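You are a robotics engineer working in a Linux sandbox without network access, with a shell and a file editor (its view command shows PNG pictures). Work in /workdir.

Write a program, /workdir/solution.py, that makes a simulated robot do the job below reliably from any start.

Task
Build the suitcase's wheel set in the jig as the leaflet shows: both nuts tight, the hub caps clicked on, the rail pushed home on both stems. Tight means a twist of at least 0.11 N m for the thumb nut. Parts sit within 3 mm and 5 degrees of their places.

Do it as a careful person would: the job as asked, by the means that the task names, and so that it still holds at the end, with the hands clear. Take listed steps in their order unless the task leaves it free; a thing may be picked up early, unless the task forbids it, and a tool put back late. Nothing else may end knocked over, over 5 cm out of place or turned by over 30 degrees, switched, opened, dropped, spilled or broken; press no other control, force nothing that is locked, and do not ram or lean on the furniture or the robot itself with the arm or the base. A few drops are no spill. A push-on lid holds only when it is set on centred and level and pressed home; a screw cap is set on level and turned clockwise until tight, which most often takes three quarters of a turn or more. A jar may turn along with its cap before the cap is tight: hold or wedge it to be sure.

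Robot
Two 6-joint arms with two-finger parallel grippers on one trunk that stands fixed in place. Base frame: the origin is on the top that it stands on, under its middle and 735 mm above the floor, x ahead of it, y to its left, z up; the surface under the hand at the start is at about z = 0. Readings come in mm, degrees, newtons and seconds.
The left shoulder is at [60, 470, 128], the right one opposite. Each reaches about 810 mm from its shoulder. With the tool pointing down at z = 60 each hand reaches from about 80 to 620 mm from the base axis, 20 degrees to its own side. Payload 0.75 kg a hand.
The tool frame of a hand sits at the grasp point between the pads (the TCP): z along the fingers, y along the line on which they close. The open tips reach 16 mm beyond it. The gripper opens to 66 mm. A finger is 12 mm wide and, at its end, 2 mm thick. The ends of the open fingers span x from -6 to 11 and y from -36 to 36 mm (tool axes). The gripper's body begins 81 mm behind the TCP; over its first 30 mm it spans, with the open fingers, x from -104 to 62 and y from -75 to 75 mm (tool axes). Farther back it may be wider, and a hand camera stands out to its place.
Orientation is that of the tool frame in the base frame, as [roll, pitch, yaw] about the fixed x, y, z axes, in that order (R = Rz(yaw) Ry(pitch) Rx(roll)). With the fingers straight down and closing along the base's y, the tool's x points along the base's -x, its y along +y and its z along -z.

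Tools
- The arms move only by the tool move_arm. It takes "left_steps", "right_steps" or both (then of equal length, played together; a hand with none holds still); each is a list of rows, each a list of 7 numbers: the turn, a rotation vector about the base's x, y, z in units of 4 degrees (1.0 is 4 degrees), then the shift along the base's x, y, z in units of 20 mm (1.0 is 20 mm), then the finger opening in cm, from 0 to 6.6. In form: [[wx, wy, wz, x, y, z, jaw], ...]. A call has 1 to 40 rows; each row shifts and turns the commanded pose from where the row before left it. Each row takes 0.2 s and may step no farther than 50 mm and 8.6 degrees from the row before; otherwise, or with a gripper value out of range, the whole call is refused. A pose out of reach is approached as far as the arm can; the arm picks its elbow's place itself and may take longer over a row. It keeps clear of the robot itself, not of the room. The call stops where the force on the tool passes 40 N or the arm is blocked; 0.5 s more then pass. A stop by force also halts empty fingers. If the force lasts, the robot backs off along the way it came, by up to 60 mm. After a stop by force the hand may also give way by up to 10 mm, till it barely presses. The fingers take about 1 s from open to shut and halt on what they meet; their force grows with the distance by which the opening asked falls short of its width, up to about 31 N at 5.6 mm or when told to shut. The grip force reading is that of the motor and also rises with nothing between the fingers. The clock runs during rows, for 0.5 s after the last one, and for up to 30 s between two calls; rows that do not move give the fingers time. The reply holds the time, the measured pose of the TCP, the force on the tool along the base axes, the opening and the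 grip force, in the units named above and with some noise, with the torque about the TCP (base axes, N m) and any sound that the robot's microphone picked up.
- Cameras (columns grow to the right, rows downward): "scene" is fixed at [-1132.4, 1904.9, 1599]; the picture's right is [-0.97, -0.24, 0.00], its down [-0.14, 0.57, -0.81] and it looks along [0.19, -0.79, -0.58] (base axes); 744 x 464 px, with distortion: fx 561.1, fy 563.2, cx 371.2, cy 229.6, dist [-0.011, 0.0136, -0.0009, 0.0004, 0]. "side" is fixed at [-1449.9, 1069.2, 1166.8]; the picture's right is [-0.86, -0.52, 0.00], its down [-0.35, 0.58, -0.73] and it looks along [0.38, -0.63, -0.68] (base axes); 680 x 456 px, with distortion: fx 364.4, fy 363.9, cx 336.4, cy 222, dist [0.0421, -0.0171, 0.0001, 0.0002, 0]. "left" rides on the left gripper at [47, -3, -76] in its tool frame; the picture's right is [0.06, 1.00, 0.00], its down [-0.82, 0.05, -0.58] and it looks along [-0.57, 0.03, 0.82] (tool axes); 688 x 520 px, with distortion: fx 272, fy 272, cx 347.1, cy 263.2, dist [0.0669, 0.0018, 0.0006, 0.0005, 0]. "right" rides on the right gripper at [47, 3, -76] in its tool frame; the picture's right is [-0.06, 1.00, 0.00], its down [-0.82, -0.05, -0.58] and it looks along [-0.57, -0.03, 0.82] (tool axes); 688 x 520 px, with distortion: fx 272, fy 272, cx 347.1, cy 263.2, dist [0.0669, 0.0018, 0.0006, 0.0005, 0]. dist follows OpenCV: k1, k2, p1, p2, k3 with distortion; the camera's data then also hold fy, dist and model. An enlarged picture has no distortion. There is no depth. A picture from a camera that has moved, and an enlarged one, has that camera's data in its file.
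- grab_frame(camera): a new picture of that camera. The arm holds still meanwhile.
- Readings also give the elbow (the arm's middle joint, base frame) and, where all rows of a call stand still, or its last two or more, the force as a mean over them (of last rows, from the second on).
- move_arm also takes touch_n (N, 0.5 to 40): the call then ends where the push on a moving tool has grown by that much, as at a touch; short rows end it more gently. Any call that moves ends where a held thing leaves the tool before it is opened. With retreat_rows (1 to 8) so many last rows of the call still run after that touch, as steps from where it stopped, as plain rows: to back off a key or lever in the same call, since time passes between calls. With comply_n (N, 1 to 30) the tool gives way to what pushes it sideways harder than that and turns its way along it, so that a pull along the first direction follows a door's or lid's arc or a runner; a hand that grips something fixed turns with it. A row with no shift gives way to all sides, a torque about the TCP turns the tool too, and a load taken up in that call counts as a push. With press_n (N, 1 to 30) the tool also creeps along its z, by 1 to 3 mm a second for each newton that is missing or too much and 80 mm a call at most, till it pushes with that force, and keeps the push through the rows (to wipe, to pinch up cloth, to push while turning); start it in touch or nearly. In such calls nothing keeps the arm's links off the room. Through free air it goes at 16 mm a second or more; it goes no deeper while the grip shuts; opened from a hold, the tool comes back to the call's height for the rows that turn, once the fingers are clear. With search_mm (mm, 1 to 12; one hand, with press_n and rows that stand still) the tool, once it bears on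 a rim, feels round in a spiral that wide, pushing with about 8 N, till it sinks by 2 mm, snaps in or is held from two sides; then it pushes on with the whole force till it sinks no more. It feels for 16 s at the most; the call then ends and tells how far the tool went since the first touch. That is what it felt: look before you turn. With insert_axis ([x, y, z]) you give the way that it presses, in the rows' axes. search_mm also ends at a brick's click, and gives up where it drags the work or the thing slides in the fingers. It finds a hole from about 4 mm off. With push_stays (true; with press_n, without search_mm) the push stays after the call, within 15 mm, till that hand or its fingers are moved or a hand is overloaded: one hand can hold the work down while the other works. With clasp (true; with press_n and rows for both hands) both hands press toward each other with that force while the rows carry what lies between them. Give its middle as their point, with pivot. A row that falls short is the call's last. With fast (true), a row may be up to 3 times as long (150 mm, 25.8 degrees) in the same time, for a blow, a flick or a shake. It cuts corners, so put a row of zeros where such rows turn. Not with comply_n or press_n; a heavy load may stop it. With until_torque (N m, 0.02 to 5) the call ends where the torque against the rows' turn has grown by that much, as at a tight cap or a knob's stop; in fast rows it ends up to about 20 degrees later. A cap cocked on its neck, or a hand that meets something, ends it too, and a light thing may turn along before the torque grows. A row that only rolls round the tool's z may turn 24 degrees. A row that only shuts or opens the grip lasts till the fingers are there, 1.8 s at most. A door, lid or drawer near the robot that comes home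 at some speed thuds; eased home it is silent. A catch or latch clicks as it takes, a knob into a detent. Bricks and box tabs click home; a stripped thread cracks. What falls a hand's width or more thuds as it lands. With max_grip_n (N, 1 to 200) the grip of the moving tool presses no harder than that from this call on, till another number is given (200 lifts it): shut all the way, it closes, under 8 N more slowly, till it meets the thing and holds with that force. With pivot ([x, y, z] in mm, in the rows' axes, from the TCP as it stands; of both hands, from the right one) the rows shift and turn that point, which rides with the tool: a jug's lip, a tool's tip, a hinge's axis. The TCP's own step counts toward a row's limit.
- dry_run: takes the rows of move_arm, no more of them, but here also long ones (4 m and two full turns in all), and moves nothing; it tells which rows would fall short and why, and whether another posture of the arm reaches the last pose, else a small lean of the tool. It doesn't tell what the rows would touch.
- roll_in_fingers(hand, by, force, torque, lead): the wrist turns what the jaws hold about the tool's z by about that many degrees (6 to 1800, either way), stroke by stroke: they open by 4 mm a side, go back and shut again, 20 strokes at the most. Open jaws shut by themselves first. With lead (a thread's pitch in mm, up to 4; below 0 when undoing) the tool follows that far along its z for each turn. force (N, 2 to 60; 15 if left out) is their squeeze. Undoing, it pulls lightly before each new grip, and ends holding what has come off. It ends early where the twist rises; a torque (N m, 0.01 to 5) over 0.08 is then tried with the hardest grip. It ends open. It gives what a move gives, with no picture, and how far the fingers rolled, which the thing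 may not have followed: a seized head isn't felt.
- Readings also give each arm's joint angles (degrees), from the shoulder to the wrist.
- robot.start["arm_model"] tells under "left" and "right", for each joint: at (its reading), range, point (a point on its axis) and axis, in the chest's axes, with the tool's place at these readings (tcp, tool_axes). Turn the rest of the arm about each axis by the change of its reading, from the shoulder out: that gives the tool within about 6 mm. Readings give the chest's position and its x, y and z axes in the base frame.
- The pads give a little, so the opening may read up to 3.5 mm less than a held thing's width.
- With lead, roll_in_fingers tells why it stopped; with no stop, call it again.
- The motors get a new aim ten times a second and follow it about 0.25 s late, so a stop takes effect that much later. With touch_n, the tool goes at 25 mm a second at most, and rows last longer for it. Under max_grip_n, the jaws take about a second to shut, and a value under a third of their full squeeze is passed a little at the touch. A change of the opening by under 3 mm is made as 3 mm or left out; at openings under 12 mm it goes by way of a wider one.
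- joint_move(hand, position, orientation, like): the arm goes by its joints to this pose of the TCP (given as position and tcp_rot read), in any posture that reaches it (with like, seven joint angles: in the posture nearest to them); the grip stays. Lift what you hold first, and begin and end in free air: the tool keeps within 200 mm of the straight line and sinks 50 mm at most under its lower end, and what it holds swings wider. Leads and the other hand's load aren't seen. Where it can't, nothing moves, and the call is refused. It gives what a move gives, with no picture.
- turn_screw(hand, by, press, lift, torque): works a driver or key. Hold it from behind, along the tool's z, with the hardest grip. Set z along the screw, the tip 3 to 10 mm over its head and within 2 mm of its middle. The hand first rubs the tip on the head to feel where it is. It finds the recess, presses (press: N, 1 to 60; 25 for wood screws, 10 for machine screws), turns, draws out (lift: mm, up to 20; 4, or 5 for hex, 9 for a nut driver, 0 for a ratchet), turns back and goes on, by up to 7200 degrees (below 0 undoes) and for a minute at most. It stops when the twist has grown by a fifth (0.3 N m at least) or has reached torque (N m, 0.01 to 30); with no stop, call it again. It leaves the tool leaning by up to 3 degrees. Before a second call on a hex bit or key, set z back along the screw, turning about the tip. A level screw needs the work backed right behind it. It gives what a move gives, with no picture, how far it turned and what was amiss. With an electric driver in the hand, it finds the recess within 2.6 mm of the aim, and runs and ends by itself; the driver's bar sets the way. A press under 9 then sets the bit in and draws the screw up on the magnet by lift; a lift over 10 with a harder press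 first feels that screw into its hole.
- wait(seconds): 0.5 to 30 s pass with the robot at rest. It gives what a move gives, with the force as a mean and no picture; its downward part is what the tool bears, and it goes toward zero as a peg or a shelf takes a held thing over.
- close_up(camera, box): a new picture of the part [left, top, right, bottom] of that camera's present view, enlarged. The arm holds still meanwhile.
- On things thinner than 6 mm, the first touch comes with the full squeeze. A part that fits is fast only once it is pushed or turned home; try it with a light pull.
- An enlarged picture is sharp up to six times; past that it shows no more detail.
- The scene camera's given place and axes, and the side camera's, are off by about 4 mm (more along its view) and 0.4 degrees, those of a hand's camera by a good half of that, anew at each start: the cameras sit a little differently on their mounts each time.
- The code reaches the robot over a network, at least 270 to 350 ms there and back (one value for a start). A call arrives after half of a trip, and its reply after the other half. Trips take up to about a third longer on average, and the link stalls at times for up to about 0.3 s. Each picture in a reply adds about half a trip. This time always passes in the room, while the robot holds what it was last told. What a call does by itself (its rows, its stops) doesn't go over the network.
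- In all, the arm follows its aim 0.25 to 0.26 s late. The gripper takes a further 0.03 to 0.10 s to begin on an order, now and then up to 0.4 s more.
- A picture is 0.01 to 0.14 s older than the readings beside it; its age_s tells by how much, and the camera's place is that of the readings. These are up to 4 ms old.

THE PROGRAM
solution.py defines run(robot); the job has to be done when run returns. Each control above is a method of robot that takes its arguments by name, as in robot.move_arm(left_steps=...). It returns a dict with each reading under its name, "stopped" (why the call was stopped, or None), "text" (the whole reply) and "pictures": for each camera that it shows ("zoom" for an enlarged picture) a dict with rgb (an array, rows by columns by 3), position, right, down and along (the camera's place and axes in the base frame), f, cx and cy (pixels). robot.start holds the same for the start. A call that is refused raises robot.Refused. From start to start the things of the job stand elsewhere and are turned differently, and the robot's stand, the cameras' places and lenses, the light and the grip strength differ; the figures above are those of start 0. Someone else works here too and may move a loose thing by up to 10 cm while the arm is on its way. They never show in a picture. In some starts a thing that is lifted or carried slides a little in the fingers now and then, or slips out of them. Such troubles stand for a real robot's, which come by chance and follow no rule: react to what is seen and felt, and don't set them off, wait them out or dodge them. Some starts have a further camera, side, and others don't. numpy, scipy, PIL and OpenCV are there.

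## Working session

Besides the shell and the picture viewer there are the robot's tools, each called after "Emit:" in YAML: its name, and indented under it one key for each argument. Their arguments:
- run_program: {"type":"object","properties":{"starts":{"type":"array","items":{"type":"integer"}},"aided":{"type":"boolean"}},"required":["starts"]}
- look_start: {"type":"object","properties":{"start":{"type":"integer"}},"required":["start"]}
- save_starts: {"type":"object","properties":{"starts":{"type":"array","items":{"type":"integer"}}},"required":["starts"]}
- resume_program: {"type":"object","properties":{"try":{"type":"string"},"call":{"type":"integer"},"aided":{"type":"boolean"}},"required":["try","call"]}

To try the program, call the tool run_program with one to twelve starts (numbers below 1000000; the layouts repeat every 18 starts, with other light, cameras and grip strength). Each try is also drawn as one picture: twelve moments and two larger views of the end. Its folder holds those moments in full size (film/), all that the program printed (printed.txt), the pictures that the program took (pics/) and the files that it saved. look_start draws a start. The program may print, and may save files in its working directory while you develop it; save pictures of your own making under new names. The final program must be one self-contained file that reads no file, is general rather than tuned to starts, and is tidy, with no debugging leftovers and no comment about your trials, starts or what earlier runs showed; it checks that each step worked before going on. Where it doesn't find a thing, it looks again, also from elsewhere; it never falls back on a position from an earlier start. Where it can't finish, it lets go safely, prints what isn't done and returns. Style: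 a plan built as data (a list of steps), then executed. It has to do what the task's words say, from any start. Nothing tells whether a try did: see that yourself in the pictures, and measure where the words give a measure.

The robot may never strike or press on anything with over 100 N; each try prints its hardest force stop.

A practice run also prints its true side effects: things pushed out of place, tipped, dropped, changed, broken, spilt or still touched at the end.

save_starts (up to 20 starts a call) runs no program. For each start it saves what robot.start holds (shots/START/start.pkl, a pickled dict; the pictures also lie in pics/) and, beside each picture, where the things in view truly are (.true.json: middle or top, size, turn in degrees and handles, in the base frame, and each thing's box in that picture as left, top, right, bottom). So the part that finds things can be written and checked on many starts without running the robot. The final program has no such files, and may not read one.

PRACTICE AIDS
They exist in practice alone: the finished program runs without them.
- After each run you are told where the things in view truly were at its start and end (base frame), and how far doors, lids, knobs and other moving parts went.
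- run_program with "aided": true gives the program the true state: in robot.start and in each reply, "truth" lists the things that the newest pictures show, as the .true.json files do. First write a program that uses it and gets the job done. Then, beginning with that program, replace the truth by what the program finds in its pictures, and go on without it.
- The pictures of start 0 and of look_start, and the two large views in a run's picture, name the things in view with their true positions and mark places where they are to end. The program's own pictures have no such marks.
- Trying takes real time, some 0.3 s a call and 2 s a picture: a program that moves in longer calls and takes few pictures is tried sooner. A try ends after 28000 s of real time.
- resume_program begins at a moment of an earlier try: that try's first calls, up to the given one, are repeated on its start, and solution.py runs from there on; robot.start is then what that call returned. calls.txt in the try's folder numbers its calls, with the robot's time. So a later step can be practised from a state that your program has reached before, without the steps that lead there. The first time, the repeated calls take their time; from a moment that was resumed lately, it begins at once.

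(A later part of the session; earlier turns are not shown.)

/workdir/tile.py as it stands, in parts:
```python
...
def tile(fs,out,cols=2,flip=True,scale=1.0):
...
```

```bash
cd /workdir && cat m/b_vis.py m/d_world.py
```

```text
# ---------------------------------------------------------------- seeing

TABLE_TINT = np.array([-0.22, -0.17])  # log(red / green) and log(blue / green) of the table in white light
FINGER_SHADE = np.array([[0, 228], [272, 184], [278, 240], [170, 519], [0, 519]])  # an open finger, with a margin
RED, BRASS, BLUE, PALE, STEEL, GREY = (1, -1, 0), (1, 0, -1), (0, -1, 1), (0.3, 0.2, 0.5), (-0.6, 0, 1), None


def colour_ratios(rgb):
    smooth = cv2.GaussianBlur(rgb, (0, 0), 0.8) + 3
    return np.log(smooth[..., 0] / smooth[..., 1]), np.log(smooth[..., 2] / smooth[..., 1]), smooth[..., 1]


def colour_cast(pictures):
    """A camera's cast, from the green table that fills the top of its pictures."""
    a, b, light = colour_ratios(np.vstack([p["rgb"][:200:2, ::2] for p in pictures]).astype(np.float32))
    lit = light > 50
    table = lit & (a + b > -1.0) & (a < np.percentile(a[lit], 15) + 0.08) & (b < 0.1)
    return np.array([np.median(a[table]), np.median(b[table])]) - TABLE_TINT


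class View:
    """A picture without its colour cast, and the place and axes of the camera that took it."""

    def __init__(self, picture, cast, place, axes):
        self.rgb = picture["rgb"] * np.exp([-cast[0], 0, -cast[1]]).astype(np.float32)
        self.f, self.middle = picture["f"], np.array([picture["cx"], picture["cy"]])
        self.distortion = np.array(picture.get("dist", np.zeros(5)), float)
        self.place, self.axes = place, axes

    def project(self, points):
        local = (np.asarray(points, float) - self.place) @ self.axes
        x, y = np.moveaxis(local[..., :2] / np.maximum(local[..., 2:], 1e-3), -1, 0)
        k1, k2, p1, p2 = self.distortion[:4]
        r2 = x * x + y * y
        k = 1 + k1 * r2 + k2 * r2 * r2
        bent = [x * k + 2 * p1 * x * y + p2 * (r2 + 2 * x * x), y * k + p1 * (r2 + 2 * y * y) + 2 * p2 * x * y]
        return np.clip(np.stack(bent, -1) * self.f + self.middle, -1e4, 1e4)

    def contains(self, pixels, margin=2):
        return np.all((pixels > margin) & (pixels < np.array(self.rgb.shape[1::-1]) - 1 - margin), -1)

    def slide(self, point, z):
        """The point at height z that lies behind this one in the picture."""
        ray = np.asarray(point, float) - self.place
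        return self.place + ray * (z - self.place[2]) / ray[..., 2:]

    def sample(self, image, points):
        pixels = self.project(points).astype(np.float32)
        return cv2.remap(image, pixels, None, cv2.INTER_LINEAR, borderMode=cv2.BORDER_CONSTANT)

    def fit(self, outline, colour, guess, yaw=0.0, span=2.0):
        """Lay an outline on the edges where a colour fades outward; None if too little of it shows."""
        if colour is GREY:
            a, b, _ = colour_ratios(self.rgb)
            image = -100 * np.minimum(abs(a) + abs(b), 0.4)
        else:
            image = self.rgb @ np.array(colour, np.float32)
        centre, growth = np.array(guess, float), 0.0
        pixel = max(np.linalg.norm(centre - self.place) / self.f, 0.12)
        for reach in (span, min(span, 1 + 2 * pixel), min(span, 0.4 + 2 * pixel)):
            turn = about(2, yaw)
            arms, normals = outline.points @ turn.T, outline.normals @ turn.T
            points = centre + arms + growth * normals
            points[np.sum((self.place - points) * normals, 1) > 0, 2] -= outline.depth
            steps = np.linspace(-1, 1, 61) * (reach + 2 * pixel)
            lines = points[:, None] + normals[:, None] * steps[:, None]
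            seen = self.contains(self.project(lines)).all(1)
            if seen.sum() < 0.4 * len(seen):
                return None
            pace = steps[1] - steps[0]
            slope = -ndimage.gaussian_filter1d(self.sample(image, lines), max(0.7 * pixel / pace, 0.8), order=1, mode="nearest")
            peak = np.where(abs(steps) <= reach, slope, -np.inf).argmax(1).clip(1, 59)
            before, top, after = (slope[np.arange(len(peak)), peak + k] for k in (-1, 0, 1))
            shifts = steps[peak] + pace * np.clip(0.5 * (before - after) / np.minimum(before - 2 * top + after, -1e-6), -1, 1)
            trust = seen * np.clip(top / max(np.percentile(top[seen], 60), 1e-6), 0, 1) ** 2
            system = np.column_stack([normals[:, :2], np.radians(np.cross(arms, normals)[:, 2]), np.ones(len(arms))])
            weights = trust
            for scale in (reach, reach / 2, 2 * pixel, pixel, 0.6 * pixel, 0.6 * pixel):
                normal = system.T @ (system * weights[:, None]) + np.diag([1e-3, 1e-3, 1e-5, 0.5])
                change = np.linalg.solve(normal, system.T @ (weights * shifts) - [0, 0, 0, 0.5 * growth])
                misses = shifts - system @ change
                weights = trust / (1 + (misses / scale) ** 2) ** 2
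            centre[:2] += change[:2]
            yaw, growth = yaw + change[2], growth + change[3]
        share = np.mean((abs(misses) < 0.15 + 0.6 * pixel) & (trust > 0.1))
        return Fit(centre, yaw, growth, share, np.median(top[seen]) / pace * pixel)


@dataclass
class Fit:
    centre: np.ndarray
    yaw: float
    growth: float  # how much wider than its outline the thing looks
    share: float  # how much of the outline lies on edges
    contrast: float


@dataclass
class Outline:
    points: np.ndarray
    normals: np.ndarray
    depth: float = 0.0  # where the side has the top's colour, the near edge lies this much lower


def circle(radius, depth=0.0):
    normals = unit(np.arange(48) * 7.5)
    return Outline(radius * normals, normals, depth)


def polyline(*edges, depth=0.0, pitch=2.5):
    """An outline of straight edges ((x0, y0), (x1, y1)), each running anticlockwise."""
    points, normals = [], []
    for start, end in np.array(edges, float):
        length = np.linalg.norm(end - start)
        n = max(int(length / pitch), 2)
        points += [[*(start + (end - start) * (k + 0.5) / n), 0] for k in range(n)]
        normals += [[(end - start)[1] / length, (start - end)[0] / length, 0]] * n
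    return Outline(np.array(points), np.array(normals), depth)


class Plan:
    """A view laid flat at one height, one cell to the millimetre, with the cells sorted by colour."""

    def __init__(self, view, low, high, z):
        self.view, self.corner = view, np.array([*np.floor(low), z])
        rows, columns = (np.ceil(high) - np.floor(low)).astype(int)
        cells = np.moveaxis(np.mgrid[:rows, :columns, :1], 0, -1)[:, :, 0] + self.corner
        pixels = view.project(cells).astype(np.float32)
        clear = np.ones(view.rgb.shape[:2], np.float32)
        cv2.fillPoly(clear, [FINGER_SHADE, FINGER_SHADE * [-1, 1] + [694, 0]], 0)
        clear, a, b, light = (cv2.remap(layer, pixels, None, cv2.INTER_LINEAR) for layer in (clear, *colour_ratios(view.rgb)))
        self.seen = (clear > 0.99) & (apart(cells, view.place) < 1.3 * (view.place[2] - z))
        table = (a < -0.1) & (b < -0.03) & (a + b < -0.24)
        grey = ~table & (abs(a) < 0.16) & (b > -0.3) & (b < 0.17)
        colours = {"table": table, "grey": grey, "black": grey & (light < 0.62 * ndimage.maximum_filter(light, 19)),
                   "red": (a > 0.38) & (b > -0.35), "brass": (a > 0.12) & (b < -0.95),
                   "blue": (b >= 0.17) & (a < 0.15), "wood": (a > -0.03) & (b < -0.22)}
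        self.colours = {name: (mask & self.seen).astype(np.float32) for name, mask in colours.items()}

    @classmethod
    def below(cls, view, z=10.0):
        """A plan of all that the view shows from steeply above."""
        rays = np.array([[x, y, 1.0] for x in (-1.2, 0, 1.2) for y in (-0.9, -0.3, 0.3)]) @ view.axes.T
        drop = np.maximum(-rays[:, 2], np.hypot(*rays[:, :2].T) / 1.3)
        corners = view.place[:2] + rays[:, :2] * ((view.place[2] - z) / drop)[:, None]
        return cls(view, corners.min(0), corners.max(0), z)

    @classmethod
    def around(cls, view, middle, half, z=10.0):
        return cls(view, np.asarray(middle[:2]) - half, np.asarray(middle[:2]) + half, z)

    def match(self, bands, least):
        """Points round which each band (colour, inner and outer radius, wanted or not) looks as it should."""
        score = np.ones(self.seen.shape, np.float32)
        for colour, inner, outer, wanted in bands:
            radii = np.hypot(*np.mgrid[-int(outer):int(outer) + 1, -int(outer):int(outer) + 1])
            band = ((radii >= inner) & (radii <= outer)).astype(np.float32)
            hits, seen = (cv2.filter2D(layer, -1, band / band.sum(), borderType=cv2.BORDER_CONSTANT)
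                          for layer in (self.colours[colour], self.seen.astype(np.float32)))
            share = np.clip(hits / np.maximum(seen, 0.1), 0, 1)
            score *= (share if wanted else (1 - share) ** 2) * (seen > (0.85 if wanted else 0.6))
        labels, count = ndimage.label(score > least)
        return [self.corner + [*cell, 0] for cell in ndimage.center_of_mass(score, labels, range(1, count + 1))]

    def patches(self, colour, least, most):
        """The cells of every patch of this colour whose area lies in this range."""
        labels, _ = ndimage.label(self.colours[colour])
        for label, box in enumerate(ndimage.find_objects(labels), 1):
            cells = np.argwhere(labels[box][..., None] == label)
            if least < len(cells) < most:
                yield cells + [box[0].start, box[1].start, 0] + self.corner


@dataclass(eq=False)
class Kind:
    """What a kind of part looks like, and how it is held."""
    name: str
    outline: Outline
    colour: tuple  # weights of red, green and blue whose sum falls at the outline
    face: float  # height of the outline over the part's foot
    bands: tuple = ()
    width: float = 0.0  # between the fingers
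    tips: float = 0.0  # height of the fingertips over the part's foot
    height: float = 0.0
    foot: float = 0.0  # height of the foot where the part is laid out


LEG_EDGES = (((-49, -24.6), (-30.3, -24.6)), ((-30.3, -24.6), (-7.5, -11.1)), ((-5.3, 10.4), (-30, 0.7)), ((-30, 0.7), (-49, 0.7)))
LEG_BOSS = unit(np.arange(-105, 100, 12.0))


def leg_outline(side=1):
    edges = polyline(*LEG_EDGES)
    flip = [1, side, 1]
    return Outline(np.vstack([edges.points, 11.8 * LEG_BOSS]) * flip, np.vstack([edges.normals, LEG_BOSS]) * flip, 13.0)


RAIL_OUTLINE = polyline(((-97, -11), (97, -11)), ((97, 11), (-97, 11)), depth=43, pitch=8)
RAIL_ENDS = polyline(((100, -8), (100, 8)), ((-100, 8), (-100, -8)), pitch=1.5)
RAIL_OUTLINE = Outline(np.vstack([RAIL_OUTLINE.points, RAIL_ENDS.points]), np.vstack([RAIL_OUTLINE.normals, RAIL_ENDS.normals]), 43.0)

AXLE = Kind("axle", circle(13.4), GREY, 8.0, (("grey", 6, 11.5, True), ("grey", 16.5, 19.5, False)), 8.0, 9.0, 62.0)
WHEEL = Kind("wheel", circle(18.5), PALE, 12.0, (("black", 20.5, 24, True), ("grey", 13.5, 17, True), ("black", 13.5, 17, False)), 52.0, 2.0, 12.0)
BEARING = Kind("bearing", circle(9.35), RED, 13.0, (("red", 7, 9, True), ("red", 13, 16, False)), 22.0, 3.0, 13.0)
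LEG = Kind("leg", leg_outline(), BLUE, 13.0, (), 23.5, 2.0, 13.0)
WASHER = Kind("washer", circle(15.4), PALE, 4.0, (("grey", 7.5, 14, True), ("grey", 19, 22, False)), 31.0, -1.0, 4.0, 18.0)
NUT = Kind("nut", circle(12.5), BRASS, 9.0, (("brass", 6.5, 11, True), ("brass", 18, 21, False)), 26.0, 2.0, 9.0)
CAP = Kind("cap", circle(15.8, 9.0), BLUE, 12.5, (("blue", 0, 14, True), ("blue", 23, 27, False)), 32.0, 3.0, 12.5)
RAIL = Kind("rail", RAIL_OUTLINE, GREY, 43.0, (), 22.0, 22.0, 43.0)
SCREW = Kind("screw", circle(4.0), STEEL, 18.0, (("wood", 0, 2.5, False), ("wood", 5.7, 7.3, True)))
PARTS = (AXLE, WHEEL, BEARING, LEG, WASHER, NUT, CAP, RAIL)
LANDMARKS = (WHEEL, BEARING, WASHER, NUT, SCREW)


def guesses(plan, kind):
    """Rough places and turns at which a part of this kind may lie."""
    if kind is LEG:
        for cells in plan.patches("blue", 800, 2600):
            middle = plan.view.slide(cells.mean(0), 7.0)
            along = heading(np.linalg.eigh(np.cov(cells[:, :2].T))[1][:, 1])
            for yaw in (along - LEG_SLANT, along - LEG_SLANT + 180):
                yield middle - about(2, yaw) @ LEG_MIDDLE, yaw
    elif kind is RAIL:
        grey = cv2.resize(plan.colours["grey"], None, fx=0.25, fy=0.25, interpolation=cv2.INTER_AREA)
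        offsets, best = np.moveaxis(np.mgrid[-32:33, -32:33], 0, -1) * 4.0, (0.0,)
        for yaw in range(0, 180, 4):
            along, across = np.moveaxis(abs(offsets @ about(2, yaw)[:2, :2]), -1, 0)
            body, ends = (along < 98) & (across < 10), (along > 108) & (along < 128) & (across < 10)
            flanks = (along < 98) & (across > 14) & (across < 45)
            pattern = body / body.sum() - 0.5 * flanks / flanks.sum() - 0.5 * ends / ends.sum()
            score = cv2.filter2D(grey, -1, pattern.astype(np.float32), borderType=cv2.BORDER_CONSTANT)
            best = max(best, (score.max(), yaw, np.unravel_index(score.argmax(), score.shape)))
        if best[0] > 0.6:
            yield plan.view.slide(plan.corner + [4 * best[2][0] + 1.5, 4 * best[2][1] + 1.5, 0], 21.0), best[1]
    else:
        for point in plan.match(kind.bands, 0.62 if kind is CAP else 0.45):
            yield plan.view.slide(point, kind.foot + kind.face - kind.outline.depth / 2), 0.0


LEG_MIDDLE, LEG_SLANT = np.array([-21.0, -6.6, 0.0]), 19.0


def detect(plan, kind):
    """The fitted outlines of all parts of this kind that a plan shows."""
    found = []
    for point, yaw in guesses(plan, kind):
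        if kind is RAIL:
            return [Fit(np.array([*point[:2], RAIL.face]), yaw, 0.0, 1.0, 0.0)]
        span = {"leg": 5.0, "screw": 1.5}.get(kind.name, 2.5)
        fit = plan.view.fit(kind.outline, kind.colour, [*point[:2], kind.foot + kind.face], yaw, span)
        if fit and fit.share > 0.65 and abs(fit.growth) < (0.7 if kind is AXLE else 1.1) and all(apart(fit.centre, f.centre) > 5 for f in found):
            found.append(fit)
    return found


# ---------------------------------------------------------------- the bench

BOARD_TOP = 18.0
SCREW_PLACES = np.array([[x, y, 0.0] for x in (-71, 71) for y in (-116, 116)])
POCKET_PLACES = np.array([[40.4, -68.7, 0.0], [40.4, 81.3, 0.0]])
MAP_LOW, MAP_HIGH = np.array([-140.0, -700.0]), np.array([780.0, 420.0])


@dataclass(eq=False)
class Thing:
    kind: Kind
    foot: np.ndarray  # the middle of its underside; of a leg, that of its eye
    yaw: float = 0.0
    fitted: bool = False  # a wheel with a bearing in it

    def discs(self):
        """Middles and radii of circles that cover it from above."""
        if self.kind is RAIL:
            local = [(x, 0, 12) for x in range(-90, 91, 10)]
        elif self.kind is LEG:
            local = [(0, 0, 12), (-18, -6, 13), (-39, -12, 16), (-58, -12, 6), (-71, -12, 6)]
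        else:
            local = [(0, 0, max(self.kind.width / 2, 13 if self.kind is AXLE else 0))]
        local = np.array(local, float)
        return self.foot + (local * [1, 1, 0]) @ about(2, self.yaw).T, local[:, 2]


def gather(fits, radius):
    """Fits from many views in groups that lie together, the largest group first."""
    groups = []
    for fit in fits:
        group = next((g for g in groups if apart(g[0].centre, fit.centre) < radius), None)
        groups.append([fit]) if group is None else group.append(fit)
    return sorted(groups, key=lambda group: -sum(fit.share for fit in group))


def find_jig(screws):
    """The board's middle and turn, from the four screws in its corners."""
    groups = gather(screws, 4)
    points = np.array([np.median([fit.centre for fit in group], 0) for group in groups]).reshape(-1, 3)
    best = (0, None, None)
    for first in points[:12]:
        for second in points[:12]:
            for a, b in ((0, 1), (2, 3), (0, 3), (1, 2)):
                yaw = wrap(heading(second - first) - heading(SCREW_PLACES[b] - SCREW_PLACES[a]))
                corners = first + (SCREW_PLACES - SCREW_PLACES[a]) @ about(2, yaw).T
                corner, group = np.nonzero(apart(corners[:, None], points[None]) < 4)
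                votes = sum(len(groups[g]) for g in group)
                if abs(yaw) < 45 and len(set(corner)) >= 3 and votes > best[0]:
                    best = (votes, corner, group)
    if not best[0]:
        return None
    local, seen = SCREW_PLACES[best[1]], points[best[2]]
    a, b = local - local.mean(0), seen - seen.mean(0)
    yaw = np.degrees(np.arctan2(np.cross(a, b)[:, 2].sum(), np.sum(a * b)))
    return seen.mean(0) - about(2, yaw) @ local.mean(0), yaw


class Bench:
    """Where the jig, the loose parts and all other things are."""

    def __init__(self, plans):
        self.things = []
        for kind, wanted in zip(PARTS, PART_COUNTS):
            groups = gather([fit for plan in plans for fit in detect(plan, kind)], 45 if kind is RAIL else 10)
            groups = [g for g in groups if self.on_table(g[0].centre)][:wanted]
            for group in groups:
                yaws = [group[0].yaw + wrap(fit.yaw - group[0].yaw, 180) for fit in group]
                foot = np.median([fit.centre for fit in group], 0) - [0, 0, kind.face]
                self.things.append(Thing(kind, foot, np.median(yaws)))
        seen, table, wood = np.zeros((3, *(MAP_HIGH - MAP_LOW).astype(int)), np.float32)
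        for plan in plans:
            move = np.float32([[1, 0, plan.corner[1] - MAP_LOW[1]], [0, 1, plan.corner[0] - MAP_LOW[0]]])
            for total, layer in ((seen, plan.seen.astype(np.float32)), (table, plan.colours["table"]), (wood, plan.colours["wood"])):
                total += cv2.warpAffine(layer, move, total.shape[::-1], flags=cv2.INTER_NEAREST)
        loose = np.zeros(seen.shape, np.uint8)
        for thing in self.things:
            for middle, radius in zip(*thing.discs()):
                cv2.circle(loose, (middle[:2] - MAP_LOW)[::-1].astype(int).tolist(), int(radius + 5 + 0.4 * thing.kind.height), 1, -1)
        wooden = ndimage.binary_fill_holes(ndimage.binary_opening(wood > 0.5 * seen, np.ones((17, 17))))
        other = (table + wood <= 0.55 * seen) & (loose == 0) & ~ndimage.binary_dilation(wooden, iterations=5)
        self.wood, self.other = self.distances(wooden), self.distances(ndimage.binary_opening(other, np.ones((3, 3))))

    @staticmethod
    def on_table(point):
        return 0 < point[0] < 680 and -600 < point[1] < 300

    @staticmethod
    def distances(mask):
        """The distance to the mask, below zero within it."""
        outside, inside = (cv2.distanceTransform(m.astype(np.uint8), cv2.DIST_L2, 5) for m in (~mask, mask))
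        return outside - inside

    def room(self, points, ignore=()):
        """The level distance from each point to the nearest thing that reaches up to it."""
        points = np.asarray(points)
        cells = np.moveaxis(points[..., :2] - MAP_LOW, -1, 0)
        wood, other = (ndimage.map_coordinates(layer, cells, order=0, mode="nearest") for layer in (self.wood, self.other))
        z = points[..., 2]
        room = np.minimum(other + 0.3 * z, np.where(z < BOARD_TOP + 2, wood, np.inf))
        for thing in self.things:
            if thing not in ignore:
                middles, radii = thing.discs()
                gap = (apart(points[..., None, :], middles) - radii).min(-1)
                room = np.minimum(room, np.where(z < thing.foot[2] + thing.kind.height + 4, gap, np.inf))
        return room


# ---------------------------------------------------------------- choosing grasps

FINGERTIP = 16.0  # how far the tips reach beyond the TCP
BODY = np.array([[-104, 25, -81], [-104, -25, -81], [-104, 0, -81], [-60, 30, -81], [-60, -30, -81], [62, 35, -81], [62, -35, -81],
                 [62, 0, -81], [20, 75, -81], [20, -75, -81], [-20, 75, -81], [-20, -75, -81]], float)
TRAVEL, HOVER = 145.0, 70.0  # the TCP's height on its way, and its rise over a grasp to look


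def hand_points(opening):
    """Points on the outside of the fingers and the gripper's body, in the tool frame."""
    fingers = [[x, side * (opening / 2 + 2 + 0.42 * up), FINGERTIP - up]
               for up in (0, 10, 22, 38, 58) for side in (-1, 1) for x in (-6 - 0.12 * up, 2, 10 + 0.12 * up)]
    return np.vstack([fingers, BODY])


def opening_for(kind):
    return min(kind.width + 16, FULL_OPENING)


def grasp_pose(thing, yaw, tilt=0.0, toward=0.0):
    """The pose that takes the thing between the fingertips, with the tool leaning toward a heading."""
    pose = make_pose(thing.foot, yaw, tilt * unit(toward - 90)[:2])
    axes = axes_of(pose)
    corners = np.array([[x, y * thing.kind.width / 2, FINGERTIP] for x in (-6, 6) for y in (-1, 1)])
    pose[:2] -= (axes @ [0, 0, FINGERTIP - 5])[:2]
    pose[2] += thing.kind.tips - (corners @ axes.T)[:, 2].min()
    return pose


def hover_over(pose):
    """Where the hand looks from before it goes down to this pose."""
    return pose + [*(-HOVER * axes_of(pose)[:, 2]), 0, 0, 0]


def grasps(bench, arm, thing, upright):
    """(cost, yaw, tilt, toward) of the grasps that the arm reaches, the best first."""
    bearing = arm.bearing_to(thing.foot)
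    if thing.kind is LEG:
        yaws = [(thing.yaw + LEG_GRIP + slant + half, 0.05 * abs(slant)) for slant in (0, -10, 7) for half in (0, 180)]
    elif thing.kind is RAIL:
        yaws = [(thing.yaw, 0), (thing.yaw + 180, 0)]
    else:
        yaws = [(bearing + turn, 0) for turn in range(-160, 161, 10)]
    found, points = [], hand_points(opening_for(thing.kind))
    for yaw, cost in yaws:
        yaw = bearing + wrap(yaw - bearing)
        ahead = bearing + wrap(yaw - bearing, 180)
        headings = (ahead, (ahead + bearing) / 2, bearing) if thing.kind is LEG else (ahead,)
        for tilt, toward in [(0, 0)] + [(t, h) for t in (8, 14, 20, 27, 34) for h in headings if not upright]:
            pose = grasp_pose(thing, yaw, tilt, toward)
            sideways = tilt * abs(np.sin(np.radians(toward - yaw)))
            if sideways < 24 and arm.reaches(pose, 32) and arm.reaches(hover_over(pose), 28):
                tight = np.maximum(7 - bench.room(pose[:3] + points @ axes_of(pose).T, [thing]), 0)
                crowding = 0.3 * np.sum(tight[:-len(BODY)] ** 2) ** 0.5 + 0.15 * np.sum(tight[-len(BODY):] ** 2) ** 0.5
                found.append((cost + crowding + ((yaw - bearing) / 130) ** 2 + 0.04 * tilt + 0.2 * sideways, yaw, tilt, toward))
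    return sorted(found)


LEG_GRIP = 15.0  # the fingers stand this much askew on a leg's eye, clear of its neck
PART_COUNTS = (2, 4, 4, 2, 2, 2, 2, 1)
```

```bash
cd /workdir && cat m/z_dev.py mk.py lo.sh tile.py lay.py; ls runs; ls runs/019_start0 | head -30; cat runs/019_start0/calls.txt | tail -5
```

```text
# ---- development wrapper (not part of the final program)
import pickle, os, re, traceback, json, time
cv2.setNumThreads(1)
np.set_printoptions(precision=2, suppress=True, linewidth=200)
CFG = @CFG@
class Proxy:
    def __init__(s, robot): s._r, s.n, s.start, s.Refused, s.t = robot, 0, robot.start, robot.Refused, 0; s.log = open('log.txt', 'w', buffering=1); s.job = None; s.quiet = ()
    def __getattr__(s, name):
        if name.startswith('_'): raise AttributeError(name)
        def call(**k):
            s.n += 1
            try: r = getattr(s._r, name)(**k)
            except s.Refused as e: print(f'  !{s.n} {name} refused {e}', file=s.log); raise
            s.t = r.get('t', s.t)
            for l in r.get('text', '').split('\n'):
                if name not in ('grab_frame', 'close_up') and l and not re.match(r'(t:|left_|right_|chest|(left|right) joints allow|stops so far|truth)', l): print(f'  #{s.n} {name}: {l[:330]}', file=s.log)
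            if r.get('truth') and name == 'close_up' and s.job:
                p = s.job.arm.pose; T = r['truth']; T = T.get('things', T) if isinstance(T, dict) else T
                print('    truth', *[f"{t['name'].split()[-1]}{[round(x) for x in t['centre']]}z{t['foot_top_z']}t{t['tilt']}".replace(' ', '') for t in T if 'centre' in t and t['name'].split()[-1] in KN and apart(t['centre'], p) < 60 and t['name'].split()[-1] not in s.quiet], file=s.log)
            return r
        return call
def fmt(w):
    if isinstance(w, (tuple, list)): return '(' + ' '.join(fmt(x) for x in w) + ')'
    if isinstance(w, (float, np.floating)): return f'{w:.2f}'
    return re.sub(r'\s+', ' ', str(w))
Job.note = lambda s, *w: print(f'{s.robot.n}', *map(fmt, w), file=s.robot.log)
_send = Arm.send
def send(s, commands, **o):
    before = s.joints.copy(); ok = _send(s, commands, **o)
    if ok: print(s.side, s.robot.n, *np.round([*before, *s.joints, *s.sent, *s.ways, s.push[1]], 3), file=open('moves.txt', 'a'))
    return ok
Arm.send = send
KN = {k.name: k for k in PARTS}
def save(job, i):
    st = dict(arms={s: {k: v for k, v in a.__dict__.items() if k not in ('robot', 'reply')} for s, a in job.arms.items()}, busy=job.busy and job.busy.side, n=job.robot.n, step=i)
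    def plain(v):
        if isinstance(v, Thing): return ('THING', id(v), {**v.__dict__, 'kind': v.kind.name})
        if isinstance(v, Bench): return ('BENCH', plain(v.__dict__))
        if isinstance(v, dict): return {k: plain(x) for k, x in v.items()}
        if isinstance(v, list): return [plain(x) for x in v]
        if isinstance(v, np.ndarray) and v.size > 1e5: return v.astype(np.float16)
        return v
    st['job'] = plain({k: v for k, v in job.__dict__.items() if k not in ('robot', 'arms', 'arm', 'busy')})
    st['pics'] = {s: {**p, 'rgb': p['rgb'] * 0} for s, p in job.robot.start['pictures'].items() if s in job.arms}
    import gzip; pickle.dump(st, gzip.open(f'state{i}.pkl.gz', 'wb', 1))
def restore(job, f):
    import gzip; st = pickle.load(gzip.open(f)); memo = {}
    def live(v):
        if isinstance(v, tuple) and v and isinstance(v[0], str) and v[0] == 'THING': return memo.setdefault(v[1], Thing(**{**v[2], 'kind': KN[v[2]['kind']]}))
        if isinstance(v, tuple) and v and isinstance(v[0], str) and v[0] == 'BENCH': b = Bench.__new__(Bench); b.__dict__.update(live(v[1])); return b
        if isinstance(v, dict): return {k: live(x) for k, x in v.items()}
        if isinstance(v, list): return [live(x) for x in v]
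        if isinstance(v, np.ndarray) and v.dtype == np.float16: return v.astype(np.float32)
        return v
    job.__dict__.update(live(st['job'])); job.busy = job.arms.get(st['busy']); job.robot.n = st['n']
    for s, a in job.arms.items(): a.__dict__.update(st['arms'][s])
    for a in job.arms.values(): a.sent = st['arms'][a.side].get('sent', a.command)
    job.robot.start = {**job.robot.start, 'pictures': st['pics']}
    if st['step'] == 1: job.stations = job.middle * [1, 1, 0] + POCKET_PLACES @ about(2, job.yaw).T
    return st['step']
def run(robot):
    robot = Proxy(robot); job = robot.job = Job(robot); first = 0
    if CFG.get('resume'): first = restore(job, '/workdir/' + CFG['resume'])
    try:
        for i, (name, action, arguments) in list(enumerate(PLAN))[first:CFG.get('last')]:
            if i:
                job.arm.read(robot.wait(seconds=0.5)) if i != first else None
                save(job, i)
            robot.quiet = ('axle',) * (i > 2)
            print(f'== {i} {name} (call {robot.n}, t {robot.t:.0f}, cpu {time.process_time():.0f})', file=robot.log)
            job.attempt(action, arguments) if hasattr(job, 'attempt') else action(job, *arguments)
        print('DONE'); print('DONE', file=robot.log)
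    except Exception as e:
        print('FAILED', i, name, repr(e)); print('FAILED', traceback.format_exc()[-700:], file=robot.log)
import sys
s=''.join(open(f'm/{f}.py').read() for f in ('a_kin','b_vis','c_arm','d_world','e_job'))
if 'final' not in sys.argv:
    cfg={k:(int(v) if v.isdigit() else v) for k,v in (a.split('=') for a in sys.argv[1:])}
    s+=open('m/z_dev.py').read().replace('@CFG@',repr(cfg))
    if 'exp' in cfg: s+='\n'+open(cfg['exp']).read()
open('solution.py','w').write(s); compile(s,'solution.py','exec')
#!/bin/bash
# lo.sh run from to : compact log
sed -n "/^== $2 /,/^== $3 /p" runs/$1*/log.txt | grep -v -E "dry_run|grasp [a-z]+ right 0.0|gap |^[0-9]+ view" | awk '{ if ($1=="truth") {t=$0} else { if (t!="" && ($2=="inspect"||$2=="hold"&&$0!~/ z -?[01]\./)) print t; t=""; print } }' | sed 's/-0\.00 //; s/ 0\. \]/]/g' | cut -c1-${4:-150}
import cv2,numpy as np,sys,glob
def tile(fs,out,cols=2,flip=True,scale=1.0):
    a=[]
    for f in fs:
        im=cv2.imread(f) if isinstance(f,str) else f
        if flip: im=im[::-1,::-1]
        c=np.zeros((520,688,3),np.uint8); h,w=min(520,im.shape[0]),min(688,im.shape[1]); c[:h,:w]=im[:h,:w]
        if isinstance(f,str): cv2.putText(c,f.split('/')[-1],(4,16),0,0.55,(0,255,255),1)
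        a.append(c)
    while len(a)%cols: a.append(np.zeros_like(a[0]))
    im=np.vstack([np.hstack(a[i:i+cols]) for i in range(0,len(a),cols)])
    if scale!=1: im=cv2.resize(im,None,fx=scale,fy=scale,interpolation=cv2.INTER_AREA)
    cv2.imwrite(out,im)
import json,glob,numpy as np,cv2
def things(s):
    T={}
    for f in glob.glob(f'shots/{s}/pics/*.true.json'):
        d=json.load(open(f)); x=d if isinstance(d,list) else d.get('things',d)
        for t in x:
            if 'centre' in t: T[(t['name'],*t['centre'][:2])]=t
    return list(T.values())
if __name__=='__main__':
  ims=[]
  COL={'wheel axle':(200,200,200),'wheel bearing':(0,0,255),'suitcase wheel':(0,0,0),'castor leg':(255,0,0),'wheel washer':(255,255,255),'castor rail':(40,40,40),'thumb nut':(0,200,255),'hub cap':(160,0,0)}
  for s in range(18):
    sc=0.4; im=np.full((330,380,3),(110,150,110),np.uint8)
    px=lambda x,y:(int((330-y)*sc),int((750-x)*sc))
    for sy in (470,-470): cv2.circle(im,px(60,sy),int(590*sc),(0,255,255),1)
    T=things(s); n={}
    for t in T:
        c=t['centre']; col=COL.get(t['name'],(200,0,200)); n[t['name']]=n.get(t['name'],0)+1
        if abs(t['size'][0]-t['size'][1])<2: cv2.circle(im,px(*c[:2]),int(t['size'][0]/2*sc),col,-1)
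        else:
            a=np.radians(t['yaw']); u=np.array([np.cos(a),np.sin(a)]); v=np.array([-u[1],u[0]])
            P=[px(*(np.array(c[:2])+i*u*t['size'][0]/2+j*v*t['size'][1]/2)) for i,j in((1,1),(1,-1),(-1,-1),(-1,1))]
            cv2.fillPoly(im,[np.array(P)],col) if t['name'] in COL else cv2.polylines(im,[np.array(P)],True,col)
    cv2.putText(im,f'{s} n={sum(v for k,v in n.items() if k in COL)}',(4,16),0,0.5,(255,255,255)); im[:,-1]=0; im[-1]=0; ims.append(im)
    print(s,[k for k in n if k not in COL])
  cv2.imwrite('v/a.png',np.vstack([np.hstack(ims[i:i+5]+[ims[0]*0]*(5-len(ims[i:i+5]))) for i in range(0,18,5)]))
002_start1
003_start0
004_start0
005_start0
006_start0
007_start0
007_start1
007_start9
008_start0
008_start9
009_start0
010_start0
010_start105
010_start21
010_start42
010_start64
010_start85
011_start0
012_start1
013_start0
014_start0
015_start0
016_start0
017_start0
018_start0
019_start0
calls.txt
film
film.png
log.txt
moves.txt
pics
printed.txt
solution.py
state1.pkl.gz
state2.pkl.gz
state3.pkl.gz
148 297.9 s move_arm
149 299.2 s move_arm
150 300.4 s move_arm
151 301.8 s move_arm
152 303.6 s move_arm
```

```bash
cd /workdir && ./lo.sh 019 1 9 190
```

```text
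== 1 axle 1 in its pocket (call 81, t 179, cpu 43)
84 sight axle [ 210.46 -241.09] 0.54 0.37 0.90
92 at grasp [ 0.62 1.38 -0.24 -0.48 0.77 -0.17]
94 hold axle [ 1.67 -0. 24.38] z 0.05 ([-0.08 0.04] 0.02 0.50)
    truth axle[377,-244,67]z[36.0,99.0]t1
97 hold axle [ 1.68 0.09 24.38] z 36.49 ([-0.07 0.09] -0.04 0.50)
100 engaged [-0.93 0.09 0.83]
101 dipped [-1.13 -0.61 -0.73]
102 stirred [-0.89 0.22 -4.99]
104 sunk 12.00 excess 0.29 off [-0.04 0.26 0.26 0.13 -0.02] e [ 0.25 0.18 0.03 0.02 -0.2 0.44] [ 2. -1. 15.] 6.80
    truth axle[375,-244,43]z[12.0,74.0]t0 nut[464,-250,5]z[0.0,9.0]t0
111 inspect axle [-0.12 -0.37 0.91]
== 2 axle 2 in its pocket (call 112, t 234, cpu 43)
115 sight axle [ 532.58 -477.96] 0.66 0.46 0.88
120 at grasp [ 0.3 -0.19 0.36 0.12 -0.06 -0.36]
122 hold axle [-0.14 -0. 25.2 ] z 0.14 ([-0.22 0.2] 0.00 0.17 0.56)
    truth axle[374,-93,71]z[40.0,102.0]t0
125 hold axle [ 0.09 0.2 25.2 ] z 39.19 ([-0.13 -0.05] 0.00 0.05 0.46)
130 engaged [ 0.38 -0.54 0.46]
131 dipped [-0.03 -0.9 -1.79]
132 stirred [ 0.08 -0.17 -2.38]
134 sunk 12.00 excess 2.95 off [ 0.15 0.55 0.16 0.15 -0.15] e [-0.14 0.5 0.19 -0.05 -0.45 0.23] [-0. 1. 18.] 6.50
    truth axle[375,-94,47]z[16.0,78.0]t1
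141 inspect axle [-0.19 0.13 4.21]
== 3 lower bearing 1 (call 142, t 288, cpu 43)
145 sight bearing [ 447.22 -194.3] 0.25 0.00 1.00
151 at grasp [ 0.19 -0.22 -0.84 -0.24 0.21 0.03]
FAILED tempt') else action(job, *arguments)
                                                                   ~~~~~~^^^^^^^^^^^^^^^^^
  File "solution.py", line 1141, in slide_on
    arm, hold = self.arm, self.fetch(self.next_loose(kind))
                          ~~~~~~~~~~^^^^^^^^^^^^^^^^^^^^^^^
  File "solution.py", line 1061, in fetch
    taken = self.pick(thing)
  File "solution.py", line 971, in pick
    return arm, self.close_on(arm, thing, grasp_pose(thing, *grasp))
                ~~~~~~~~~~~~~^^^^^^^^^^^^^^^^^^^^^^^^^^^^^^^^^^^^^^^
  File "solution.py", line 986, in close_on
    raise Setback(f"the {kind.name} is not in the fingers")
<run_path>.Setback: the bearing is not in the fingers
```

```bash
cd /workdir && ls v x pics | head -80; cat hx.py; cat shots/0/pics/000_scene.true.json | head -c 2500
```

```text
pics:

v:
a.png
b.png
c.png
finger.png

x:
e1.py
e2.py
s1.py
s2.py
import pickle,sys,numpy as np,cv2
exec(open('m/a_kin.py').read()); exec(open('m/b_vis.py').read())
np.set_printoptions(precision=2,suppress=True,linewidth=200)
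for k in range(6):
    rgb,f,mid,place,axes,S,yaw=pickle.load(open(f'runs/017_start0/hex{k}.pkl','rb'))
    v=View(dict(rgb=rgb,f=f,cx=mid[0],cy=mid[1]),[0,0],place,axes)
    fit=v.fit(circle(13.4),GREY,S+[0,0,8],0,4.0)
    foot=fit.centre-[0,0,8]
    light=np.log(cv2.GaussianBlur(v.rgb.sum(2),(0,0),1.5)+10)
    flange=v.slide(foot+[0,0,6],0)
    res={}
    for ap in np.arange(7,9.3,0.25):
      for th in range(60):
        n=unit(th+30+60*np.arange(6))[:,None]; t=unit(th+120+60*np.arange(6))[:,None]
        P=(foot+ap*n+t*np.linspace(-0.55,0.55,15)[:,None]*ap); N=np.broadcast_to(n,P.shape)
        vis=(apart(P-0.5*N,flange)>13.4*place[2]/(place[2]-6)+0.3)&(np.sum((place-P)*N,-1)>0)
        d=v.sample(light,P-0.4*N)-v.sample(light,P+0.4*N)
        res[ap,th]=d[vis].sum()
    b=max(res,key=res.get); row=np.array([res[b[0],t] for t in range(60)])
    print(k,fit.centre-S,round(fit.growth,2),round(fit.share,2),b,round(res[b],2),'second',row[abs(wrap(np.arange(60)-b[1],60))>12].max().round(2))
{"time_s": 0.0, "things": [{"name": "wheel axle", "centre": [218.0, -242.0, 31.0], "size": [27.0, 26.0, 62.0], "yaw": -92.0, "tilt": 0, "foot_top_z": [0.0, 62.0], "box": [211, 195, 216, 207]}, {"name": "wheel bearing", "centre": [515.0, 189.0, 7.0], "size": [22.0, 22.0, 13.0], "yaw": -99.0, "tilt": 0, "foot_top_z": [0.0, 13.0], "box": [110, 244, 115, 249]}, {"name": "suitcase wheel", "centre": [609.0, 58.0, 6.0], "size": [52.0, 52.0, 12.0], "yaw": 13.0, "tilt": 0, "foot_top_z": [0.0, 12.0], "box": [106, 224, 118, 232]}, {"name": "wheel bearing", "centre": [273.0, 148.0, 7.0], "size": [22.0, 22.0, 13.0], "yaw": -6.0, "tilt": 0, "foot_top_z": [0.0, 13.0]}, {"name": "suitcase wheel", "centre": [147.0, -38.0, 6.0], "size": [52.0, 52.0, 12.0], "yaw": -86.0, "tilt": 0, "foot_top_z": [0.0, 12.0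], "box": [202, 225, 213, 234]}, {"name": "castor leg", "centre": [363.0, 32.0, 7.0], "size": [37.0, 89.0, 13.0], "yaw": -95.0, "tilt": 0, "foot_top_z": [0.0, 13.0], "box": [158, 228, 169, 234]}, {"name": "wheel washer", "centre": [428.0, -366.0, 20.0], "size": [31.0, 31.0, 4.0], "yaw": -103.0, "tilt": 0, "foot_top_z": [18.0, 22.0]}, {"name": "wheel axle", "centre": [541.0, -476.0, 31.0], "size": [27.0, 26.0, 62.0], "yaw": 143.0, "tilt": 0, "foot_top_z": [0.0, 62.0], "box": [177, 165, 181, 176]}, {"name": "wheel bearing", "centre": [455.0, -194.0, 7.0], "size": [22.0, 22.0, 13.0], "yaw": 115.0, "tilt": 0, "foot_top_z": [0.0, 13.0]}, {"name": "suitcase wheel", "centre": [227.0, 38.0, 6.0], "size": [52.0, 52.0, 12.0], "yaw": 140.0, "tilt": 0, "foot_top_z": [0.0, 12.0], "box": [179, 232, 190, 240]}, {"name": "suitcase wheel", "centre": [467.0, -89.0, 6.0], "size": [52.0, 52.0, 12.0], "yaw": -60.0, "tilt": 0, "foot_top_z": [0.0, 12.0], "box": [155, 211, 159, 218]}, {"name": "castor leg", "centre": [127.0, 65.0, 7.0], "size": [37.0, 89.0, 13.0], "yaw": 6.0, "tilt": 0, "foot_top_z": [0.0, 13.0], "box": [198, 236, 205, 249]}, {"name": "wheel washer", "centre": [414.0, -426.0, 20.0], "size": [31.0, 31.0, 4.0], "yaw": -103.0, "tilt": 0, "foot_top_z": [18.0, 22.0]}, {"name": "castor rail", "centre": [110.0, -256.0, 22.0], "size": [200.0, 22.0, 43.0], "yaw": 77.0, "tilt": 0, "foot_top_z": [0.0, 43.0], "box": [219, 190, 247, 217]}, {"name": "thumb nut", "centre": [302.0, -342.0, 5.0], "size": [26.0, 26.0, 9.0], "yaw": 116.0, "tilt": 0, "foot_top_z": [0.0, 9.0]}, {"name": "hub cap", "centre": [467.0, -493.0, 6.0], "size": [32.0, 32.0, 12.0], "yaw": 48.0, "tilt": 0, "foot_top_z": [0.0, 1
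```

View /workdir/start0/pics/000_scene.png

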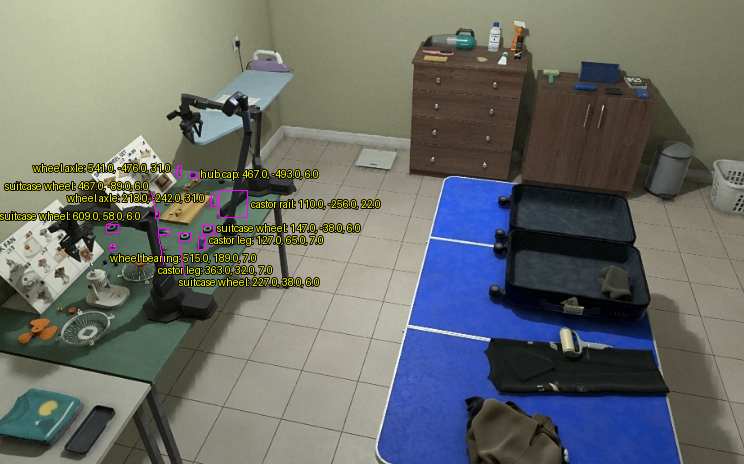

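```bash
cd /workdir && ls runs/019_start0/pics | tail -12; ls runs/00[2-9]*/pics | head -60 | tr '\n' ' '; ls runs/00[2-5]*/
```

```text
142_right.json
142_right.png
150_zoom.json
150_zoom.png
153_zoom.json
153_zoom.png
169_zoom.json
169_zoom.png
171_zoom.json
171_zoom.png
176_right.json
176_right.png
runs/002_start1/pics: 000_left.json 000_left.png 000_right.json 000_right.png 000_scene.json 000_scene.png 000_side.json 000_side.png  runs/003_start0/pics: 000_left.json 000_left.png 000_right.json 000_right.png 000_scene.json 000_scene.png 000_side.json 000_side.png 002_right.json 002_right.png 003_zoom.json 003_zoom.png 004_zoom.json 004_zoom.png 007_right.json 007_right.png 009_right.json 009_right.png  runs/004_start0/pics: 000_left.json 000_left.png 000_right.json 000_right.png 000_scene.json 000_scene.png 000_side.json 000_side.png 002_right.json 002_right.png 003_zoom.json 003_zoom.png 004_zoom.json 004_zoom.png 005_zoom.json 005_zoom.png 006_zoom.json 006_zoom.png 007_zoom.json 007_zoom.png 009_zoom.json 009_zoom.png 010_zoom.json 010_zoom.png 011_zoom.json 011_zoom.png  runs/005_start0/pics: 000_left.json runs/002_start1/:
pics

runs/003_start0/:
calls.txt
film
film.png
pics
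printed.txt
solution.py

runs/004_start0/:
calls.txt
film
film.png
pics
printed.txt
solution.py

runs/005_start0/:
calls.txt
film
film.png
pics
printed.txt
solution.py
```

```bash
cd /workdir && rm -f v/a.png && python -c "
from tile import tile
import glob
fs=sorted(glob.glob('runs/004_start0/pics/*zoom.png'))[:6]
tile(fs,'v/a.png',3,False,0.8)"
```

```text
(no output)
```

View /workdir/v/a.png

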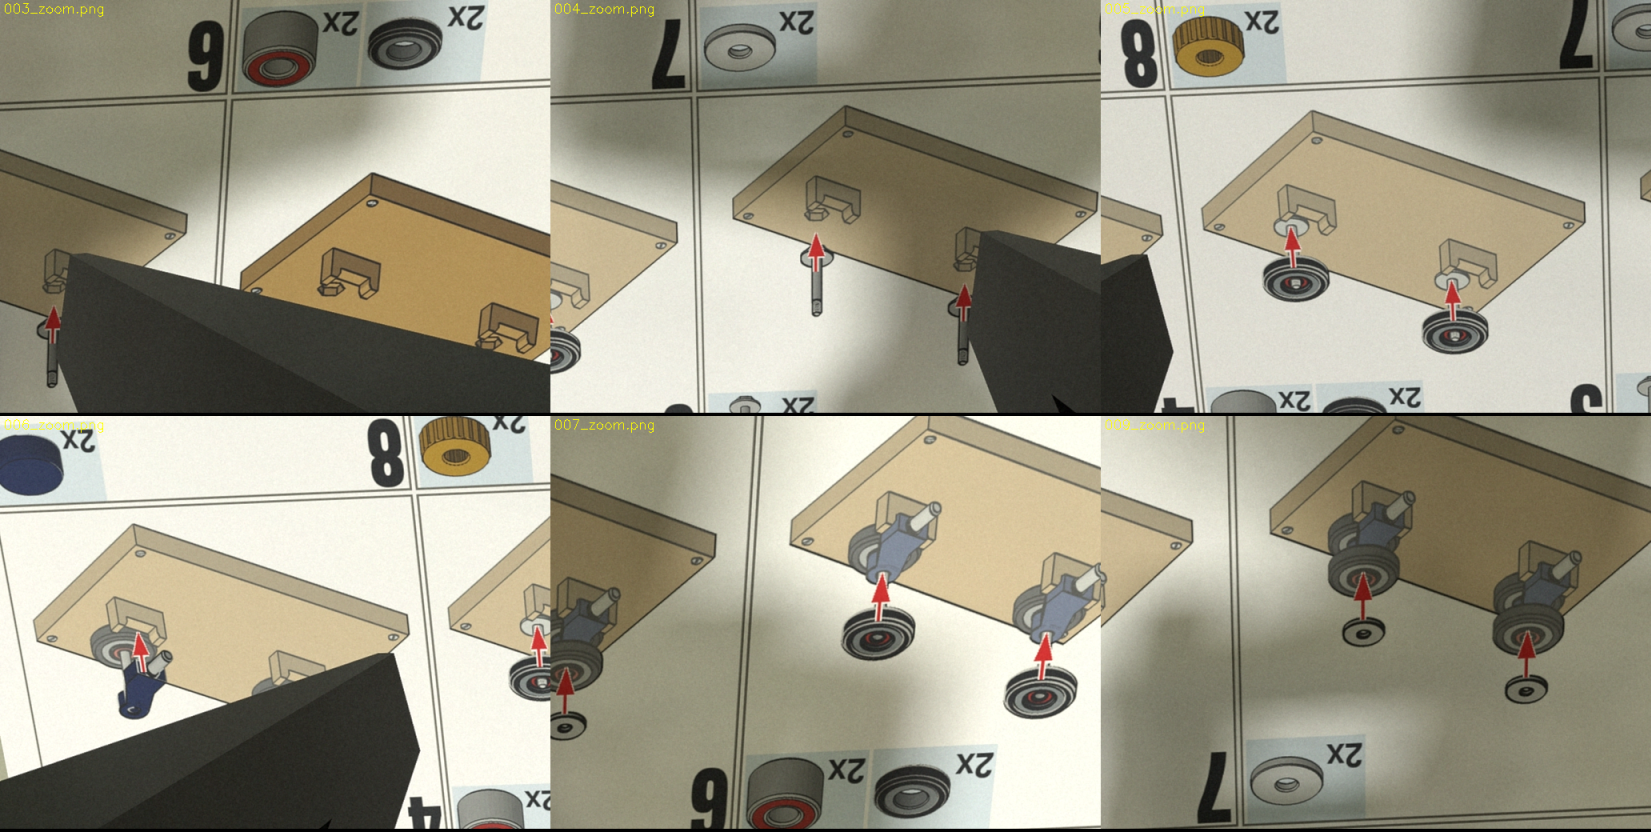

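```bash
cd /workdir && rm -f v/a.png && python -c "
from tile import tile
import glob
fs=['runs/004_start0/pics/002_right.png']+sorted(glob.glob('runs/004_start0/pics/*zoom.png'))[6:8]+sorted(glob.glob('runs/003_start0/pics/*zoom.png'))[:1]
tile(fs,'v/a.png',2,True,1.0)"
```

```text
(no output)
```

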